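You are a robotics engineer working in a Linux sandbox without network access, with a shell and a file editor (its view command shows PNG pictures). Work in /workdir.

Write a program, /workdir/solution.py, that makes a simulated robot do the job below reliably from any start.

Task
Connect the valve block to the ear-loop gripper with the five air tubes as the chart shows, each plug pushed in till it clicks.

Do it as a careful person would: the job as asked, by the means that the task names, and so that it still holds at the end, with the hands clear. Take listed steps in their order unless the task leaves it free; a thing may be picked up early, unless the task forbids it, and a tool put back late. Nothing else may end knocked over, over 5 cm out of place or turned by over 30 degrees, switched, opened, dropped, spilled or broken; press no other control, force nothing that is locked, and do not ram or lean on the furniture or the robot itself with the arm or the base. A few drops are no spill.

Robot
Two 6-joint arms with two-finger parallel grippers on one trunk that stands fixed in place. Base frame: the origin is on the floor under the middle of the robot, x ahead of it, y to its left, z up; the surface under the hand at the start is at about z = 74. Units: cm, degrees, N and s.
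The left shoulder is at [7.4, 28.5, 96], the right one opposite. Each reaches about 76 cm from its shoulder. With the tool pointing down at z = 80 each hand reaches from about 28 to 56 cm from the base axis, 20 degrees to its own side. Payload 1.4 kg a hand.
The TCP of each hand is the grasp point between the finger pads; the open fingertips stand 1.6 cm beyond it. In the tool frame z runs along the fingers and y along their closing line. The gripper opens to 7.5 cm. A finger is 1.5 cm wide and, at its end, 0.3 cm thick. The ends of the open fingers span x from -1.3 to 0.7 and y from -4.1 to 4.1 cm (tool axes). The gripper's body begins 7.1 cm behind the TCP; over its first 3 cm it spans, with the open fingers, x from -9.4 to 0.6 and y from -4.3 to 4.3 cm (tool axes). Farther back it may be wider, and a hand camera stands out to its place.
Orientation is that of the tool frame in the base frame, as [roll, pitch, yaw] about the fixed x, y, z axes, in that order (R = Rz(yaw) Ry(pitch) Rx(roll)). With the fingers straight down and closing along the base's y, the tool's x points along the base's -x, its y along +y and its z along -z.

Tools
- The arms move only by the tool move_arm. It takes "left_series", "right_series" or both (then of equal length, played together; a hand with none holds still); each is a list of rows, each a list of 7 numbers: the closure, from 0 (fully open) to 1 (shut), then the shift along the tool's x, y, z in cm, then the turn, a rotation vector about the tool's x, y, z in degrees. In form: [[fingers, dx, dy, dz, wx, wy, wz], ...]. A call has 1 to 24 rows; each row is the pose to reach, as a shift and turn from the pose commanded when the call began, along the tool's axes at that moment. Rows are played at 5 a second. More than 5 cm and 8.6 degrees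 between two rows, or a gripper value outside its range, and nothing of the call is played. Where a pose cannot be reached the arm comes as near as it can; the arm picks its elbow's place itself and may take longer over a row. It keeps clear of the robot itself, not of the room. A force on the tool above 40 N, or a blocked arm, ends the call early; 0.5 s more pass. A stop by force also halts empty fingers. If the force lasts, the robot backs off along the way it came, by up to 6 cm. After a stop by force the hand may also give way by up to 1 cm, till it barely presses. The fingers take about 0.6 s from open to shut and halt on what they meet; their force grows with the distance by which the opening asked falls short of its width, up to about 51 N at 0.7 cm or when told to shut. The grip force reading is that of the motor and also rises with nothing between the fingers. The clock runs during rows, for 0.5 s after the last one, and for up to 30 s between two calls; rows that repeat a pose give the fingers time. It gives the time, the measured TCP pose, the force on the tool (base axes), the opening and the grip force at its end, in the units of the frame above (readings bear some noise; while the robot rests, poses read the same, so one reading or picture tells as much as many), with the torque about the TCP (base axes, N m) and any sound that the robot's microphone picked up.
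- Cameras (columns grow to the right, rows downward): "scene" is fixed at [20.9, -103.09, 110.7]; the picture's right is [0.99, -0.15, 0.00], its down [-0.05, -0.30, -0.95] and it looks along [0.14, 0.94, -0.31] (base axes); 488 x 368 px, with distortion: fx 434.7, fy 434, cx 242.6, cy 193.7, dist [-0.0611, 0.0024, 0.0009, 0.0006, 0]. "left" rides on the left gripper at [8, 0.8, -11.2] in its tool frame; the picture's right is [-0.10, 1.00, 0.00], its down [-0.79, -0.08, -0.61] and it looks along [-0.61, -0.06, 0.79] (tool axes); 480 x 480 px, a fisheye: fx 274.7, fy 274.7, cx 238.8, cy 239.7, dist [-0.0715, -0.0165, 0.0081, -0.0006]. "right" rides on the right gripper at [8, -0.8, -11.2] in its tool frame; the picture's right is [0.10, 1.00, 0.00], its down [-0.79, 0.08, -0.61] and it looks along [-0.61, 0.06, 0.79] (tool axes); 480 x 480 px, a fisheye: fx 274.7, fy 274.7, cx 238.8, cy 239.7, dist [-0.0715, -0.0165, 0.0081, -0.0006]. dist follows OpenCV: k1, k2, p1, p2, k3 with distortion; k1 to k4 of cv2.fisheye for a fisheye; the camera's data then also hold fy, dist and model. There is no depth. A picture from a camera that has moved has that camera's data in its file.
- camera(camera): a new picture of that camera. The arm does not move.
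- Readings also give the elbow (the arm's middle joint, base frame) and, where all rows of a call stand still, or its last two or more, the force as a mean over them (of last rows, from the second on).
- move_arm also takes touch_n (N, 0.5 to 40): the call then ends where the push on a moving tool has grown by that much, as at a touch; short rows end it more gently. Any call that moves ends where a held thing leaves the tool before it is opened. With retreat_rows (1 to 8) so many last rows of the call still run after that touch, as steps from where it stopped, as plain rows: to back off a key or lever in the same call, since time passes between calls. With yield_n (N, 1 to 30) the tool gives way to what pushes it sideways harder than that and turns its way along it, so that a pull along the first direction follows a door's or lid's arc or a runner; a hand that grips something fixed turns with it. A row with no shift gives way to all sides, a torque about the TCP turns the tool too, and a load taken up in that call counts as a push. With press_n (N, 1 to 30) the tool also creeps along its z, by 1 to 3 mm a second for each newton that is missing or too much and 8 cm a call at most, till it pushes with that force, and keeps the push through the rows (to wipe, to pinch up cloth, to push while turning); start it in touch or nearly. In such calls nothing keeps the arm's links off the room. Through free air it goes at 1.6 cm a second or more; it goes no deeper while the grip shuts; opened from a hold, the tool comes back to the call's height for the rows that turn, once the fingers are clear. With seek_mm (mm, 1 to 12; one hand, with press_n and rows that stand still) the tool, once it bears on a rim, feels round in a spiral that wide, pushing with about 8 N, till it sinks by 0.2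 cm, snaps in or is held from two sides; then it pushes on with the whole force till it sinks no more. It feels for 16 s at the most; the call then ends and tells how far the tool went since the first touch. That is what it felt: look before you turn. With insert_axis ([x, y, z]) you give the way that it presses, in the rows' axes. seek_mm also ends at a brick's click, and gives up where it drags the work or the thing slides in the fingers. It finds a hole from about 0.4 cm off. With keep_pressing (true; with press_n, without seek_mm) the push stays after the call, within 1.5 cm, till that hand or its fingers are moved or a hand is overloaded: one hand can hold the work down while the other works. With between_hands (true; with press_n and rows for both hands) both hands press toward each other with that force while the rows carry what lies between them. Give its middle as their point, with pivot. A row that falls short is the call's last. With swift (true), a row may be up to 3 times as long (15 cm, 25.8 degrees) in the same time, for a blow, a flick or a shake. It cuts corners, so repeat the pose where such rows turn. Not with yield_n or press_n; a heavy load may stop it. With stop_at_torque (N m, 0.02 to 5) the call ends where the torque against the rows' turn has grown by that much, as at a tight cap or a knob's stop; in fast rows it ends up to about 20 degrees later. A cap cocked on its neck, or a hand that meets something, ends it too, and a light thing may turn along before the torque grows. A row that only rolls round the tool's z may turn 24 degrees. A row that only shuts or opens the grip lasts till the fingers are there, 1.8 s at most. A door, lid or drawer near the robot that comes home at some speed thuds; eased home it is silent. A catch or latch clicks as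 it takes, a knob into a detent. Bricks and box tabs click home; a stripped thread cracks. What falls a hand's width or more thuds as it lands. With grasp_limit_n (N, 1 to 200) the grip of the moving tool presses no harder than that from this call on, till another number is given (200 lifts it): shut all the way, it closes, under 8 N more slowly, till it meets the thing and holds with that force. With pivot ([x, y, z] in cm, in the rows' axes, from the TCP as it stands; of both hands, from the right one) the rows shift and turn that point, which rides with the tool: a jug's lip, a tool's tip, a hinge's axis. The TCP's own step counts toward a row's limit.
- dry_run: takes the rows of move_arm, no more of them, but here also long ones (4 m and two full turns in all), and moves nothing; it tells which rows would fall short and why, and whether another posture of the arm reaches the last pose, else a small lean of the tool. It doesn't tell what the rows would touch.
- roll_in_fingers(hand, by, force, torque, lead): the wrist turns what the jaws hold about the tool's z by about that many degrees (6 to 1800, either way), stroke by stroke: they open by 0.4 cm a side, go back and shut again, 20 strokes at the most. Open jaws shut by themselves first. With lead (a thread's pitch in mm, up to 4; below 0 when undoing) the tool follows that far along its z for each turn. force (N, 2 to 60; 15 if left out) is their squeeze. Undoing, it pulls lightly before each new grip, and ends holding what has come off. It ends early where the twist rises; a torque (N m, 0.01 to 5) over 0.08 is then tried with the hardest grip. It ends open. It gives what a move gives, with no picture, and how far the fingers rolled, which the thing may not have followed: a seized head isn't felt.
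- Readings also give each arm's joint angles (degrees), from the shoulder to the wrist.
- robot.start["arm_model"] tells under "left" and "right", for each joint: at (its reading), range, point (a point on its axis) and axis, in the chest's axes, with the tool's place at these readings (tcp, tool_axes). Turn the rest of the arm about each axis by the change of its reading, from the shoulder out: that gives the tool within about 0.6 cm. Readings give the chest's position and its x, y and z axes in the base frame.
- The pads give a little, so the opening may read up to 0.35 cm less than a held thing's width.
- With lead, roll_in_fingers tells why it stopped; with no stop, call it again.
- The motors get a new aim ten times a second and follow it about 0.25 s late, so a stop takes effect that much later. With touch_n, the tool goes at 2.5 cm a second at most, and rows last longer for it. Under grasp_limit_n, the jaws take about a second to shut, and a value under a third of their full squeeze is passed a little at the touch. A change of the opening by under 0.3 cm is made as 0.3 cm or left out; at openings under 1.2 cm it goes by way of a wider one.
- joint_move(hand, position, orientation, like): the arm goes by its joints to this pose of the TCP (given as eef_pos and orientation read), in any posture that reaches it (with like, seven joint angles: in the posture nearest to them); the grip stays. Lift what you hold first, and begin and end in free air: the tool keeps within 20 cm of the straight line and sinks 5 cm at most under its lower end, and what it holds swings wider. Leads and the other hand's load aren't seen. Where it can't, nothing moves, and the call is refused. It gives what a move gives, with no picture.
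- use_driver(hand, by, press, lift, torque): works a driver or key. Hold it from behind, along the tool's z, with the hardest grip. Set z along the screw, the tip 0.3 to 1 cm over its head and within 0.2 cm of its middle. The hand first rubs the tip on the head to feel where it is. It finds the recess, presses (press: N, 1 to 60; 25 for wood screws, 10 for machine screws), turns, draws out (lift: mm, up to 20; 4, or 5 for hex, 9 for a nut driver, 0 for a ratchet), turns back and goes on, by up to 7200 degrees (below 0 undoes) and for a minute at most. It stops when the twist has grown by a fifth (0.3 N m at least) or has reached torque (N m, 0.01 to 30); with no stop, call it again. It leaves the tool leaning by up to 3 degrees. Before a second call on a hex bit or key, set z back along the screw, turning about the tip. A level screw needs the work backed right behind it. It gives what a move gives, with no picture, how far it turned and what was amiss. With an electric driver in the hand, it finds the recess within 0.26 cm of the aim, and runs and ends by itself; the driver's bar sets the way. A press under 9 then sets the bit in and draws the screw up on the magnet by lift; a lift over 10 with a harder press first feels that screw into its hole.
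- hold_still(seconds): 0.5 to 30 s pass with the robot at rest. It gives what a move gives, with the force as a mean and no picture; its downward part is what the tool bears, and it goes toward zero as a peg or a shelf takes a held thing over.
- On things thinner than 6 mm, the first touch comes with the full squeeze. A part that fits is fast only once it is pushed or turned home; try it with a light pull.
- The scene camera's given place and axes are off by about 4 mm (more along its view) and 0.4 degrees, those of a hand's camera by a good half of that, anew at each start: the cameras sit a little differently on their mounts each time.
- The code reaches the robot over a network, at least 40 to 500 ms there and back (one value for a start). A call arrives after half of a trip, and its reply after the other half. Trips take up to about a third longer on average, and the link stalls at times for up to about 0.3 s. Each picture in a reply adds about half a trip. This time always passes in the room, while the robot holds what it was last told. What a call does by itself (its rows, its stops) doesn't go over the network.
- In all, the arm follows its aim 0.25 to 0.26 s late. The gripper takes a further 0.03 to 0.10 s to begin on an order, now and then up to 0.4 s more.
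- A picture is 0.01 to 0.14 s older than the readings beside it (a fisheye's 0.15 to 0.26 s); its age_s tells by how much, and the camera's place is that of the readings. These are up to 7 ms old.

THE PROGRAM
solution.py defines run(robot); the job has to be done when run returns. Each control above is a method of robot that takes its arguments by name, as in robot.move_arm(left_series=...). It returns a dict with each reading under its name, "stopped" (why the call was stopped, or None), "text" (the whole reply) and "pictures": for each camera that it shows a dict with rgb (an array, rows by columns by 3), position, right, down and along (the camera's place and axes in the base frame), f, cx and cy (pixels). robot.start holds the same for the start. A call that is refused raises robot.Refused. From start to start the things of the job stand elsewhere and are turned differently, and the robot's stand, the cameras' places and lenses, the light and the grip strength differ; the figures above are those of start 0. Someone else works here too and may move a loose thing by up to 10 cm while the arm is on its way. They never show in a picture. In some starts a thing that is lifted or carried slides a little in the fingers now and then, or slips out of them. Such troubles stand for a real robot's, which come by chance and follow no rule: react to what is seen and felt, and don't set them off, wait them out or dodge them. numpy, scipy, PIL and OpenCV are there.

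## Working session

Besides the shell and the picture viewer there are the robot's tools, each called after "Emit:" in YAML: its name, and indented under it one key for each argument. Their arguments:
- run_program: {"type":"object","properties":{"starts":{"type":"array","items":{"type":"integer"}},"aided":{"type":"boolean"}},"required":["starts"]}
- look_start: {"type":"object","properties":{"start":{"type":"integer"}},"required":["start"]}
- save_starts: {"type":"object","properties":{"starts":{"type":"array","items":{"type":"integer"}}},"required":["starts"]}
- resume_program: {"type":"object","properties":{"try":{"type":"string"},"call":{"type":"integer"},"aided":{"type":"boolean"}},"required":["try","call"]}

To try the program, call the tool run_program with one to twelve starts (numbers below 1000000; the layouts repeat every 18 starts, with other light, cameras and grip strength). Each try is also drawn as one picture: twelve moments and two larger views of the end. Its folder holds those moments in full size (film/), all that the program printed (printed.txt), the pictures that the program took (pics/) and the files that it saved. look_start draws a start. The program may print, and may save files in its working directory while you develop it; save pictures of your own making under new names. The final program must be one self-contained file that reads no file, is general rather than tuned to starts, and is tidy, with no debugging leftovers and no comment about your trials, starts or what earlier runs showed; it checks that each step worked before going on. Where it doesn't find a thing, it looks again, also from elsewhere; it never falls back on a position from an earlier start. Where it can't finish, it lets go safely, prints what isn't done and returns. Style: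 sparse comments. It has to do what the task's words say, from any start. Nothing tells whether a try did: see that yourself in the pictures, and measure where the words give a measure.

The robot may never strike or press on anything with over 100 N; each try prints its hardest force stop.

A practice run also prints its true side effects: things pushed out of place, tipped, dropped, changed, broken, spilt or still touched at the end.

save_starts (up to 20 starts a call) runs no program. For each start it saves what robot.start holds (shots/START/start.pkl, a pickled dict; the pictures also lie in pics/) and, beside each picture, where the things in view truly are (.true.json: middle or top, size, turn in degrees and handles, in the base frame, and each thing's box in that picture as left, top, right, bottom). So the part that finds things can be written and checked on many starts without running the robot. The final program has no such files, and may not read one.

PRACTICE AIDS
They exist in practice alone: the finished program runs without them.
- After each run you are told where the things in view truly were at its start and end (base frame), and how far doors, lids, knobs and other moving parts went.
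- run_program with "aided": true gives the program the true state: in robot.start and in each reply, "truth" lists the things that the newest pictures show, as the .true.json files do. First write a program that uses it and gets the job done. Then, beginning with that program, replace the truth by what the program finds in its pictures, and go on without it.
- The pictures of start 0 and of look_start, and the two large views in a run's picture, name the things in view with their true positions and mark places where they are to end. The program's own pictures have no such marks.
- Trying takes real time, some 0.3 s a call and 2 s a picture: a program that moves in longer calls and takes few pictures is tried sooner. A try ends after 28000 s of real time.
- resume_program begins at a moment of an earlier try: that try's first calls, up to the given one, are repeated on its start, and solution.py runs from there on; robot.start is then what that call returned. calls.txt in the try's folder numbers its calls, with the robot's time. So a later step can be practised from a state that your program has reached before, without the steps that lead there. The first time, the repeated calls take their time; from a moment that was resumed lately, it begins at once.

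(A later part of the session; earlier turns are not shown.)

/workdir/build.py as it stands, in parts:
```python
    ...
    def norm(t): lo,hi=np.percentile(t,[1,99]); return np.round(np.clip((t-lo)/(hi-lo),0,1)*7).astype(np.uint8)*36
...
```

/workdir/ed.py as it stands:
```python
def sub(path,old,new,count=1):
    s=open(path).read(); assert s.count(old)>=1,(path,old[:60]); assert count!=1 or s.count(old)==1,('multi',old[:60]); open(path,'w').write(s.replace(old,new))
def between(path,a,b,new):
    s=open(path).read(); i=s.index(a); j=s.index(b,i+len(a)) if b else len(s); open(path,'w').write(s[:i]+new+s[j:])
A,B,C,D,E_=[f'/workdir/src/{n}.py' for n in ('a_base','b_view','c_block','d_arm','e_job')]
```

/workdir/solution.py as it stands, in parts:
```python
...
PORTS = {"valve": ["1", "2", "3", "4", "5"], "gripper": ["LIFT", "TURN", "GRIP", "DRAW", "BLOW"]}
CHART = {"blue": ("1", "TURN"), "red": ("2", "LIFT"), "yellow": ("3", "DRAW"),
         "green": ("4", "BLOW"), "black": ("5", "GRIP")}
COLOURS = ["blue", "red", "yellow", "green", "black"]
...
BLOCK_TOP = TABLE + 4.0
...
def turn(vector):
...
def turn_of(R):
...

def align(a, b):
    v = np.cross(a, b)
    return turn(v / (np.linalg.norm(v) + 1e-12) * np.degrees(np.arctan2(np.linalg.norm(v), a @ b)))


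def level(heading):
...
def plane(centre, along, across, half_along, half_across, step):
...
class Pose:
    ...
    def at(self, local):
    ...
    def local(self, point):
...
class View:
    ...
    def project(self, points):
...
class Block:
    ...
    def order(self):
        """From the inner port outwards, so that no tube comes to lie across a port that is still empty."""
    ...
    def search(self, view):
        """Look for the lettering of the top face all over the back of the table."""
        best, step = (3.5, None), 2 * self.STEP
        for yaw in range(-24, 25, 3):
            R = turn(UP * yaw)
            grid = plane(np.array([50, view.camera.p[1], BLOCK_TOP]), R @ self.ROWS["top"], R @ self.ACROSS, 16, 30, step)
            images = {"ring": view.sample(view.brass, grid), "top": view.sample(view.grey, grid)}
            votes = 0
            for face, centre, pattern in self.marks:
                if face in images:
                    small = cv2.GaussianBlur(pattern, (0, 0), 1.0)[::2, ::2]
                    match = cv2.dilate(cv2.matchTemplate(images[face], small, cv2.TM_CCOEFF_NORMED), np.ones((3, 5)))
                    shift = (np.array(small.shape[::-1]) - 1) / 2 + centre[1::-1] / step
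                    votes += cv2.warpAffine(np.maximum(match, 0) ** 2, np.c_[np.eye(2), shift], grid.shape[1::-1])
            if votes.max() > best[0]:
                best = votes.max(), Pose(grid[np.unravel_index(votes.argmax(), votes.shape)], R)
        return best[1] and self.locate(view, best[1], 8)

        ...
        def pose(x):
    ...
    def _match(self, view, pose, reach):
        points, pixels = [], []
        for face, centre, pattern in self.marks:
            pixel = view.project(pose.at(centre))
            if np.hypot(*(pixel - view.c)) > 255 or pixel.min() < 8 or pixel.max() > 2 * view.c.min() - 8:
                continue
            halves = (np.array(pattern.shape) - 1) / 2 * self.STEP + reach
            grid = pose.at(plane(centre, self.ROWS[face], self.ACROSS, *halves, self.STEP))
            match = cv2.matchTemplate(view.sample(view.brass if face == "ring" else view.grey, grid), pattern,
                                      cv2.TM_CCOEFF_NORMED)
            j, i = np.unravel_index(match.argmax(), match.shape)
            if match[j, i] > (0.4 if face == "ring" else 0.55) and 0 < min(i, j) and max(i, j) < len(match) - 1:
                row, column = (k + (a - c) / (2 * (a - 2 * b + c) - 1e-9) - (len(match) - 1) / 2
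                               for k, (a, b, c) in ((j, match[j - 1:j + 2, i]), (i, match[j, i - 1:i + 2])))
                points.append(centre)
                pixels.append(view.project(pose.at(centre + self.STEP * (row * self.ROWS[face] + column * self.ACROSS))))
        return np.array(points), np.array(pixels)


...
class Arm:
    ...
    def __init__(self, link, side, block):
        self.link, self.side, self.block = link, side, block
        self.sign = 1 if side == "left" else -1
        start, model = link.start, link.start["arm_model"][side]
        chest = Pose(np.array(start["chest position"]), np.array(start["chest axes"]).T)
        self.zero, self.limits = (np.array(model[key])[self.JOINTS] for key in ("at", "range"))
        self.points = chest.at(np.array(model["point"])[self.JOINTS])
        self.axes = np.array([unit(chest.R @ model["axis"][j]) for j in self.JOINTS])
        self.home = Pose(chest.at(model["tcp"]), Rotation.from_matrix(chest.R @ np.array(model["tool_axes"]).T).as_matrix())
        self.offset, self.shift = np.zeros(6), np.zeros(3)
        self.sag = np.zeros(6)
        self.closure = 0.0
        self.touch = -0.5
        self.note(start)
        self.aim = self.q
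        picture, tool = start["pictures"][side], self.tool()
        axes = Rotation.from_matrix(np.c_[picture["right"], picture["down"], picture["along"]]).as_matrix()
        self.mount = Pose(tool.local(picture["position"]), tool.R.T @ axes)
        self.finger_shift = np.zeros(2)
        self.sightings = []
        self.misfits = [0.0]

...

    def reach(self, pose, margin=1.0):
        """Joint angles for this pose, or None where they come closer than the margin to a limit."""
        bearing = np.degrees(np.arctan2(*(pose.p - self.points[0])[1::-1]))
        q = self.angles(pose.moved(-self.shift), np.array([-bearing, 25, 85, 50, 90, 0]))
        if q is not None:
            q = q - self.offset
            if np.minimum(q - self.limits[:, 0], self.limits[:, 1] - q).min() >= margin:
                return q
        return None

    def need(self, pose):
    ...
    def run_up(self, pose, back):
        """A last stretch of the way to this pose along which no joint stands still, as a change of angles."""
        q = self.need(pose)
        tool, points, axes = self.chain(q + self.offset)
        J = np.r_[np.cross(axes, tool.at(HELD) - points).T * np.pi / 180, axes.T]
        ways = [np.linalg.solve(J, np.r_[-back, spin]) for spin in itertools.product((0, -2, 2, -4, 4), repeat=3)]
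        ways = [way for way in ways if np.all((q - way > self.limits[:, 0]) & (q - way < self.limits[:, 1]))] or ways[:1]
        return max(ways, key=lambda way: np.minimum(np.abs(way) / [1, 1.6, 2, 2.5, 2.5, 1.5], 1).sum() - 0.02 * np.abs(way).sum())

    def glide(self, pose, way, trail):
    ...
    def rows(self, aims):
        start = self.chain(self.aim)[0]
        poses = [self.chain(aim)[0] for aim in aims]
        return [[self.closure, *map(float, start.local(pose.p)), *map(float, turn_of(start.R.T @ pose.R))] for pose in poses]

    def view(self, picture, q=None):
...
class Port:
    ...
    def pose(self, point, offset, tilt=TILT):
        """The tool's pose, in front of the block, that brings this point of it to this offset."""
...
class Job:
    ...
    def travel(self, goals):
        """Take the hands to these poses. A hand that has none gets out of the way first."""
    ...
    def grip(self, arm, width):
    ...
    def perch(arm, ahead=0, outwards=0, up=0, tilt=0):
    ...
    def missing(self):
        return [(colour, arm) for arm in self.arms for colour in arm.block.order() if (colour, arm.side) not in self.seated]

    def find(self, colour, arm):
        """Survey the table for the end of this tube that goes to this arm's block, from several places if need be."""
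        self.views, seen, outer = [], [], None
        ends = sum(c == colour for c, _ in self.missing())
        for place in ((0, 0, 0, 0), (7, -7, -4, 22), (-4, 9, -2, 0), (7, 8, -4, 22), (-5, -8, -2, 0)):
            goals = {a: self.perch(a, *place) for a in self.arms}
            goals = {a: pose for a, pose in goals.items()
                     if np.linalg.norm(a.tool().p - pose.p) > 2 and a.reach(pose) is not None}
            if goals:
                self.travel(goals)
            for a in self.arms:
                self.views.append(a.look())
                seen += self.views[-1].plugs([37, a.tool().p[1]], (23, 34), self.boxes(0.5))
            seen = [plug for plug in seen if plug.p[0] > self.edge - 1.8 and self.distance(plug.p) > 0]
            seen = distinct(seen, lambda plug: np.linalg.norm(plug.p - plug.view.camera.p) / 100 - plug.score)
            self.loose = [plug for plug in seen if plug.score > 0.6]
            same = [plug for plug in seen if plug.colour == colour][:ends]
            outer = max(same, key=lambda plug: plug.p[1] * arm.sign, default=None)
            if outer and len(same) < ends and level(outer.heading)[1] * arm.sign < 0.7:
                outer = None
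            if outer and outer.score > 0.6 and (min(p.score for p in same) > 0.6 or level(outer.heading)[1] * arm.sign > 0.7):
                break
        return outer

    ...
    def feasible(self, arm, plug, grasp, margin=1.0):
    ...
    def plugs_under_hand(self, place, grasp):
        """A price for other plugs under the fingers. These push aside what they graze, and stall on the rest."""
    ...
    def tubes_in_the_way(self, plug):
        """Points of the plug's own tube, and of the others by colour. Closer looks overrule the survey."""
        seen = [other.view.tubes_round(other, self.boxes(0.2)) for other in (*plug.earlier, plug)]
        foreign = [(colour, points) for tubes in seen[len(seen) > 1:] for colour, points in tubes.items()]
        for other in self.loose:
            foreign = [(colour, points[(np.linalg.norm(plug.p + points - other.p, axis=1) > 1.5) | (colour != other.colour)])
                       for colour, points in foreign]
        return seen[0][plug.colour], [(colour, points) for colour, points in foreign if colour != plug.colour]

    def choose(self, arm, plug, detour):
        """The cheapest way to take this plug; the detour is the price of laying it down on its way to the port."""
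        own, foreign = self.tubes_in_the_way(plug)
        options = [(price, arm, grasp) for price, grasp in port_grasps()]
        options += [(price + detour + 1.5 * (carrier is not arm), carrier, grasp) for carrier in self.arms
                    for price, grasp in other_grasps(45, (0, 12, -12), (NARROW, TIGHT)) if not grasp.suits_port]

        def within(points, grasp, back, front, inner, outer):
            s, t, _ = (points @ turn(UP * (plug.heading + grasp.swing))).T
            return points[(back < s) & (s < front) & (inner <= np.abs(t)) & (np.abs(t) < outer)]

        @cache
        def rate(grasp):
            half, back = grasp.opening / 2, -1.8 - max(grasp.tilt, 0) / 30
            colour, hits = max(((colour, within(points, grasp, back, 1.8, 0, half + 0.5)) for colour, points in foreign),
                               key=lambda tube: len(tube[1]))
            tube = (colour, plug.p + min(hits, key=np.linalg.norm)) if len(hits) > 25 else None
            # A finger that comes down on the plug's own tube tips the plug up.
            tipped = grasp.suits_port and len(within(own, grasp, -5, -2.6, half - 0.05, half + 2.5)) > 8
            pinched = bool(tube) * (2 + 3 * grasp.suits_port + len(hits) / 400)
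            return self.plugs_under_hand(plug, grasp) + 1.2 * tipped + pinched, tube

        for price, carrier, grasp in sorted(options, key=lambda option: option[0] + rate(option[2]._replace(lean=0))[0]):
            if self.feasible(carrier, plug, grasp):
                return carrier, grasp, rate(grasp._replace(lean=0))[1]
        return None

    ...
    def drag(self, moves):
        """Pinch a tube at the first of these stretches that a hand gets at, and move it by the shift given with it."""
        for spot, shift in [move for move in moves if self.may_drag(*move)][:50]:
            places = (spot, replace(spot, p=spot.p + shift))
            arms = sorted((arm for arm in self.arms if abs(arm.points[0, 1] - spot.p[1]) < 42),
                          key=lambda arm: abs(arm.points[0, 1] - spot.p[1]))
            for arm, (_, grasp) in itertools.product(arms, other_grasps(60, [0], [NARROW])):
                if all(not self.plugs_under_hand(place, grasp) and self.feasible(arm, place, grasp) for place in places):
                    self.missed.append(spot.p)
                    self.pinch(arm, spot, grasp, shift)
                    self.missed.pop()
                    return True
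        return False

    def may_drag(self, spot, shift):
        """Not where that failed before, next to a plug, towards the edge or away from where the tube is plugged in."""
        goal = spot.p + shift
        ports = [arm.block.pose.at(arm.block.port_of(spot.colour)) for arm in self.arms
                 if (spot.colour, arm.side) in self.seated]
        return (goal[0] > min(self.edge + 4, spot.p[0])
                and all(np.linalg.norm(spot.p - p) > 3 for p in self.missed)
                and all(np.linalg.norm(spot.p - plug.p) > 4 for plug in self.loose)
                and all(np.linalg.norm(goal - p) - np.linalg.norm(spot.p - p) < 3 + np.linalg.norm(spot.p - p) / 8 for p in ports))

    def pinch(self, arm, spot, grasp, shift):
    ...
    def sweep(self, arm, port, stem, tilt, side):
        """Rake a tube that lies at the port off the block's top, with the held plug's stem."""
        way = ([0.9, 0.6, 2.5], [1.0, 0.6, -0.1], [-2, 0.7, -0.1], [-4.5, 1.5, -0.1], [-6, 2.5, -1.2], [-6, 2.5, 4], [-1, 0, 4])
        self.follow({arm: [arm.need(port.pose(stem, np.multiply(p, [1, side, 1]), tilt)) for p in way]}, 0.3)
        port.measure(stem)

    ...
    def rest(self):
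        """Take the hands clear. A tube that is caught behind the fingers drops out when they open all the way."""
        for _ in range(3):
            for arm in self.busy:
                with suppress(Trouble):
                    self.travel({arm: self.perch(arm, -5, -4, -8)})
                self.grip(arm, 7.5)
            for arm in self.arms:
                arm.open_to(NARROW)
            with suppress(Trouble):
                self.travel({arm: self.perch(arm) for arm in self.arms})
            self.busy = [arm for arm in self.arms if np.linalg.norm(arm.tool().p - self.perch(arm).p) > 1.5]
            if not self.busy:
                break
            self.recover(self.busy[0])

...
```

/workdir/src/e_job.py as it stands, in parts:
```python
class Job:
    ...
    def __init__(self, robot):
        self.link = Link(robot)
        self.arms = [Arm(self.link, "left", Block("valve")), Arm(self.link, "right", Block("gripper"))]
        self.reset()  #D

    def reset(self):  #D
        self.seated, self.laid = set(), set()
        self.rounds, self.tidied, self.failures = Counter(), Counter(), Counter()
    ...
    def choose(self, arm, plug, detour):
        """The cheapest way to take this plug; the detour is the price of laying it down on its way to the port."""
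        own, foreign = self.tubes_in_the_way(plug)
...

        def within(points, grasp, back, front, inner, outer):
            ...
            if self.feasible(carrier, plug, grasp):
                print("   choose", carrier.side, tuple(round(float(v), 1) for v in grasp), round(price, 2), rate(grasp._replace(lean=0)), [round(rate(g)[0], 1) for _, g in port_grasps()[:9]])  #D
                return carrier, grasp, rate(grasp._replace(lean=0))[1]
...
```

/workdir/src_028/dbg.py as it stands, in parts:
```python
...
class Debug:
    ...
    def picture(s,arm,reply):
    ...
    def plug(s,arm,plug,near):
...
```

```bash
cd /workdir; cat > e22.py <<'E'
from ed import *
sub(C,'''            grid = plane(np.array([50, view.camera.p[1], BLOCK_TOP]), R @ self.ROWS["top"], R @ self.ACROSS, 16, 30, step)
''','''            grid = plane(middle, R @ self.ROWS["top"], R @ self.ACROSS, 16, 30, step)
''')
sub(C,'''        best, step = (3.5, None), 2 * self.STEP
''','''        best, step, middle = (3.5, None), 2 * self.STEP, np.array([50, view.camera.p[1], BLOCK_TOP])
''')
sub(C,'''                points.append(centre)
                pixels.append(view.project(pose.at(centre + self.STEP * (row * self.ROWS[face] + column * self.ACROSS))))
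''','''                shift = self.STEP * (row * self.ROWS[face] + column * self.ACROSS)
                points.append(centre)
                pixels.append(view.project(pose.at(centre + shift)))
''')
sub(D,'''        self.home = Pose(chest.at(model["tcp"]), Rotation.from_matrix(chest.R @ np.array(model["tool_axes"]).T).as_matrix())
''','''        self.home = Pose(chest.at(model["tcp"]), nearest_turn(chest.R @ np.array(model["tool_axes"]).T))
''')
sub(D,'''        axes = Rotation.from_matrix(np.c_[picture["right"], picture["down"], picture["along"]]).as_matrix()
''','''        axes = nearest_turn(np.c_[picture["right"], picture["down"], picture["along"]])
''')
sub(A,'''def align(a, b):
    v = np.cross(a, b)
    return turn(v / (np.linalg.norm(v) + 1e-12) * np.degrees(np.arctan2(np.linalg.norm(v), a @ b)))
''','''def nearest_turn(axes):
    return Rotation.from_matrix(axes).as_matrix()
''')
sub(D,'''        ways = [way for way in ways if np.all((q - way > self.limits[:, 0]) & (q - way < self.limits[:, 1]))] or ways[:1]
        return max(ways, key=lambda way: np.minimum(np.abs(way) / [1, 1.6, 2, 2.5, 2.5, 1.5], 1).sum() - 0.02 * np.abs(way).sum())
''','''        ways = [way for way in ways if self.leeway(q - way) > 0] or ways[:1]
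        enough = np.array([1, 1.6, 2, 2.5, 2.5, 1.5])
        return max(ways, key=lambda way: np.minimum(np.abs(way) / enough, 1).sum() - 0.02 * np.abs(way).sum())
''')
sub(D,'''        if q is not None:
            q = q - self.offset
            if np.minimum(q - self.limits[:, 0], self.limits[:, 1] - q).min() >= margin:
                return q
        return None
''','''        return q - self.offset if q is not None and self.leeway(q - self.offset) >= margin else None
''')
sub(D,'''    def reach(self, pose, margin=1.0):
''','''    def leeway(self, q):
        return np.minimum(q - self.limits[:, 0], self.limits[:, 1] - q).min()

    def reach(self, pose, margin=1.0):
''')
sub(D,'''        return [[self.closure, *map(float, start.local(pose.p)), *map(float, turn_of(start.R.T @ pose.R))] for pose in poses]
''','''        return [np.r_[self.closure, start.local(pose.p), turn_of(start.R.T @ pose.R)].tolist() for pose in poses]
''')
sub(E_,'''        return [(colour, arm) for arm in self.arms for colour in arm.block.order() if (colour, arm.side) not in self.seated]
''','''        return [(colour, arm) for arm in self.arms for colour in arm.block.order()
                if (colour, arm.side) not in self.seated]
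''')
sub(E_,'''            if outer and len(same) < ends and level(outer.heading)[1] * arm.sign < 0.7:
                outer = None
            if outer and outer.score > 0.6 and (min(p.score for p in same) > 0.6 or level(outer.heading)[1] * arm.sign > 0.7):
''','''            outwards = outer and level(outer.heading)[1] * arm.sign > 0.7
            if len(same) < ends and not outwards:
                outer = None
            if outer and outer.score > 0.6 and (outwards or min(plug.score for plug in same) > 0.6):
''')
sub(E_,'''        foreign = [(colour, points) for tubes in seen[len(seen) > 1:] for colour, points in tubes.items()]
        for other in self.loose:
            foreign = [(colour, points[(np.linalg.norm(plug.p + points - other.p, axis=1) > 1.5) | (colour != other.colour)])
                       for colour, points in foreign]
        return seen[0][plug.colour], [(colour, points) for colour, points in foreign if colour != plug.colour]
''','''        foreign = []
        for tubes, colour in itertools.product(seen[len(seen) > 1:], COLOURS):
            points = tubes[colour]
            for other in (other for other in self.loose if other.colour == colour):
                points = points[np.linalg.norm(plug.p + points - other.p, axis=1) > 1.5]
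            if colour != plug.colour:
                foreign.append((colour, points))
        return seen[0][plug.colour], foreign
''')
sub(E_,'''            colour, hits = max(((colour, within(points, grasp, back, 1.8, 0, half + 0.5)) for colour, points in foreign),
                               key=lambda tube: len(tube[1]))
''','''            between = [(colour, within(points, grasp, back, 1.8, 0, half + 0.5)) for colour, points in foreign]
            colour, hits = max(between, key=lambda tube: len(tube[1]))
''')
sub(E_,'''        for price, carrier, grasp in sorted(options, key=lambda option: option[0] + rate(option[2]._replace(lean=0))[0]):
''','''        options.sort(key=lambda option: option[0] + rate(option[2]._replace(lean=0))[0])
        for _, carrier, grasp in options:
''')
sub(E_,'''tuple(round(float(v), 1) for v in grasp), round(price, 2), rate''','''tuple(round(float(v), 1) for v in grasp), round(_, 2), rate''')
sub(E_,'''                if all(not self.plugs_under_hand(place, grasp) and self.feasible(arm, place, grasp) for place in places):
''','''                if all(not self.plugs_under_hand(end, grasp) and self.feasible(arm, end, grasp) for end in ends):
''')
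sub(E_,'''            places = (spot, replace(spot, p=spot.p + shift))
''','''            ends = (spot, replace(spot, p=spot.p + shift))
''')
sub(E_,'''                and all(np.linalg.norm(goal - p) - np.linalg.norm(spot.p - p) < 3 + np.linalg.norm(spot.p - p) / 8 for p in ports))
''','''                and all(np.linalg.norm(goal - p) < 3 + 1.125 * np.linalg.norm(spot.p - p) for p in ports))
''')
sub(E_,'''        way = ([0.9, 0.6, 2.5], [1.0, 0.6, -0.1], [-2, 0.7, -0.1], [-4.5, 1.5, -0.1], [-6, 2.5, -1.2], [-6, 2.5, 4], [-1, 0, 4])
''','''        way = ([0.9, 0.6, 2.5], [1.0, 0.6, -0.1], [-2, 0.7, -0.1], [-4.5, 1.5, -0.1], [-6, 2.5, -1.2], [-6, 2.5, 4],
               [-1, 0, 4])
''')
sub(E_,'''                    self.travel({arm: self.perch(arm, -5, -4, -8)})
                self.grip(arm, 7.5)
''','''                    self.travel({arm: self.perch(arm, -5, -4, -8)})
                with suppress(Trouble):
                    self.grip(arm, 7.5)
''')
sub(E_,'''        self.reset()  #D

    def reset(self):  #D
''','''        self.reset()  #D
    def reset(self):  #D
''')
sub(A,'''CHART = {"blue"''','''# The chart's rows: a tube's colour, and its ports on the valve block and on the gripper.
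CHART = {"blue"''')
E
python3 e22.py; grep -n "align(" src/*.py; python3 build.py final; awk 'length>120' solution.py | wc -l; python3 - <<'E'
import ast,re
src=open('/workdir/solution.py').read(); t=ast.parse(src)
names=[n.name for n in ast.walk(t) if isinstance(n,(ast.FunctionDef,ast.ClassDef))]+[x.id for n in t.body if isinstance(n,ast.Assign) for tg in n.targets for x in ast.walk(tg) if isinstance(x,ast.Name)]+[a.asname or a.name for n in t.body if isinstance(n,(ast.Import,ast.ImportFrom)) for a in n.names]
attrs={n.attr for n in ast.walk(t) if isinstance(n,ast.Attribute) and isinstance(n.ctx,ast.Store)}
print([n for n in names+list(attrs) if len(re.findall(r'\b'+n+r'\b',src))<2])
print([l for l in src.splitlines() if 'DBG' in l or 'print(' in l])
E
wc -l solution.py
```

```text
85601 6434
0
['run']
['            print("Trying again:", trouble)', '        print("Stopped:", trouble)', '        print(f"Not done: the {colour} tube at the {arm.block.kind} block")']
1621 solution.py
```

```bash
cd /workdir; cp -r src src_029; cp solution.py final_029.py; sed -n 1,45p solution.py; grep -n -B3 -A12 "^class Job" solution.py; tail -75 solution.py | cut -c1-130 | head -32; python3 -c "import solution"
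```

```text
"""Connect the valve block to the ear-loop gripper with the five air tubes.

Units are cm, degrees and N. The left hand serves the valve block, the right hand the gripper's block.
"""
import base64
import itertools
from collections import Counter
from contextlib import suppress
from dataclasses import dataclass, replace
from functools import cache, cached_property
from typing import NamedTuple

import cv2
import numpy as np
from scipy.optimize import least_squares
from scipy.spatial.transform import Rotation

PORTS = {"valve": ["1", "2", "3", "4", "5"], "gripper": ["LIFT", "TURN", "GRIP", "DRAW", "BLOW"]}
# The chart's rows: a tube's colour, and its ports on the valve block and on the gripper.
CHART = {"blue": ("1", "TURN"), "red": ("2", "LIFT"), "yellow": ("3", "DRAW"),
         "green": ("4", "BLOW"), "black": ("5", "GRIP")}
COLOURS = ["blue", "red", "yellow", "green", "black"]
CHROMA = np.array([[.14, .28, .57], [.67, .17, .16], [.52, .39, .08], [.18, .52, .30]]) - 1 / 3

UP = np.array([0., 0., 1.])
TABLE = 74.0
LYING = TABLE + 0.7
BLOCK_TOP = TABLE + 4.0
# The robot's stand overhangs the table: its lower front edge, and how far ahead the hands keep.
STAND_EDGE, STAND_FOOT, STAND = 16.4, 79.5, 17.2
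PITCH, FRONT = 4.2, 3.423
STEM_TIP, STEM, BODY, PLAY = 2.4, 1.45, 2.06, 0.22

# A plug is held with the tool tilted along it, so that the hand clears the table at the pick and at the port.
TILT = 35.0
AXIS = np.array([np.cos(np.radians(TILT)), 0, np.sin(np.radians(TILT))])
HELD = np.array([0.07, 0, 1.46])
TIGHT, NARROW, WIDE, BROAD = 2.2, 2.7, 3.7, 5.2
SWAYS = np.array([0, 5, -5, 10, -10])


class Trouble(Exception):
    """A step did not work; the job goes on from a new survey."""


738-    return np.array(points + list(itertools.product(np.arange(1.5, 11, 1.5), (-2.6, 0, 2.6), (-14.5, -12, -9.8))))
739-
740-
741:class Job:
742-    SLAB = Box(Pose(np.zeros(3), np.eye(3)), np.array([-20, -43, STAND_FOOT]), np.array([STAND, 43, 86]))
743-
744-    def __init__(self, robot):
745-        self.link = Link(robot)
746-        self.arms = [Arm(self.link, "left", Block("valve")), Arm(self.link, "right", Block("gripper"))]
747-        self.seated, self.laid = set(), set()
748-        self.rounds, self.tidied, self.failures = Counter(), Counter(), Counter()
749-        self.staged, self.detours, self.retaken = Counter(), Counter(), Counter()
750-        self.edge = STAND
751-        self.views, self.loose, self.missed, self.busy = [], [], [], []
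752-        self.leashes = {colour: [] for colour in COLOURS}
753-        self.holding = None
                    self.recover(arm)
            self.check()
            if not self.missing():
                break


def run(robot):
    job = Job(robot)
    try:
        job.work()
    except Trouble as trouble:
        print("Stopped:", trouble)
    for colour, arm in job.missing():
        print(f"Not done: the {colour} tube at the {arm.block.kind} block")


# The blocks' lettering (top labels, front labels, title) as small grey PNG pictures.
LETTERING = {
    "valve":
        "iVBORw0KGgoAAAANSUhEUgAAAJkAAABBBAMAAAAwHxvLAAAAMFBMVEUAAAAkJCRISEhsbGyQkJC0tLTY2Nj8/PwAAAAAAAAAAAAAAAAAAAAA"
        "AAAAAAAAAAC6fVYWAAAFz0lEQVR42uVXzY4jtxH+SqvDDJBMs1p7MxBPswc55BKvZOSUi428geFX8Cv45bwGcndrYp9XTY1zCZAVq7QwEK0T"
        "deXQ6iZ7pN25zM3EACM2yWL9fl+RvgUA2N4hDeH02xTZTKYTyk8B7+f9/+nn7ASIP7QynQAAZnjO8ZuTJvk3kw9NJjtNREQni31Mo2qV9sd9"
        "mpkELrOAZzslAOTPpUm8X6Tzm4CSBwHSKNWvkj6b7d3wM24IVLrHllpsWx1VllasDcORXdC4TubEcQWIQcHu3G+yz9zR6aKK45lAy09jJm2L"
        "dC35lb8UhSq/gr134xGqPVsyNDCGrYaZ50e6zQGQx+aXJL+ubtJ6Tc5RFoO8mpzJo+KaA0DZZV/KmduNCpA3CamI5d1nySUqDflpgc/PU9BZ"
        "u/9LMq7Zjs6xdhJCEzwKw6VaiKFMFogksIqaO5i5dOFS9k6GtXrnspigXQ7S9k7HmNLipdtt5ak6jaHMVKD6dsgXExWRbhDgK8+mT0izzUPN"
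        "We5zNR5R26wxGmcKhwsxRX5DvM88a83LlHugCpxm7TsnOM83E4HEYSHqQkyq0Ynu7ZgFNSwG5gEcfi7eTHG+160N2jV3r4awx81Y9sQPmzhz"
        "A0WQWUIU6hpZnOumAnIjUhFDkjtrldmSE60cRzdQJVr6qW707TNC7/v503tOIWWhsxjiYkw/OgZP89Nb5wNWZddOid9oSguc60zuEi+0LxJa"
        "d+u9T7jehtkyy7/dw8qNiQnMvjyXZj/c//FVStjv3far8cgPW6Ivsmz+Zz0sdQ1joecYsttOin5RpQ/xYVW0WaFsExAr1avlBSSX+jbzzGy1"
        "slSL9eqzRJrW5qqQr6sLLLPIryhXlYONCLKcRGTLEysekXMvrZze6LIIl7ftg3ep0BOJm9nmu/B0H2LrrJhjs00BjqXLkA/IqfZD2LsJtbvY"
        "esSHuwy8aFX++yd9ihekefcq7Zl9/udRARHTUTYtVpW3p5Dcdg+rlO9RfTUmRSfNumt1YOfzWpufNVzWzpKr0bzLsdcjpqXNfqmXKiuKztsR"
        "U7eIcUBLLe6LHfXlqm6xwtu/J3ZtpLvA9RbXyuuTeWZKDe74VPBl0dAdIHAC5Vlx5DGqXLSunop78Ve51v/8y4NLupLDlV4d6Or6+hN3OByu"
        "9IDra6r/dHUADgAOuFI62aDXdIVP/PVVJuxI31xIOPkIlvUpQYU6qDDIZV7/9SJafgwX3YBtCvDjtvi3816Y8zMKe//Muo1ZoRUEgBGbggol"
```

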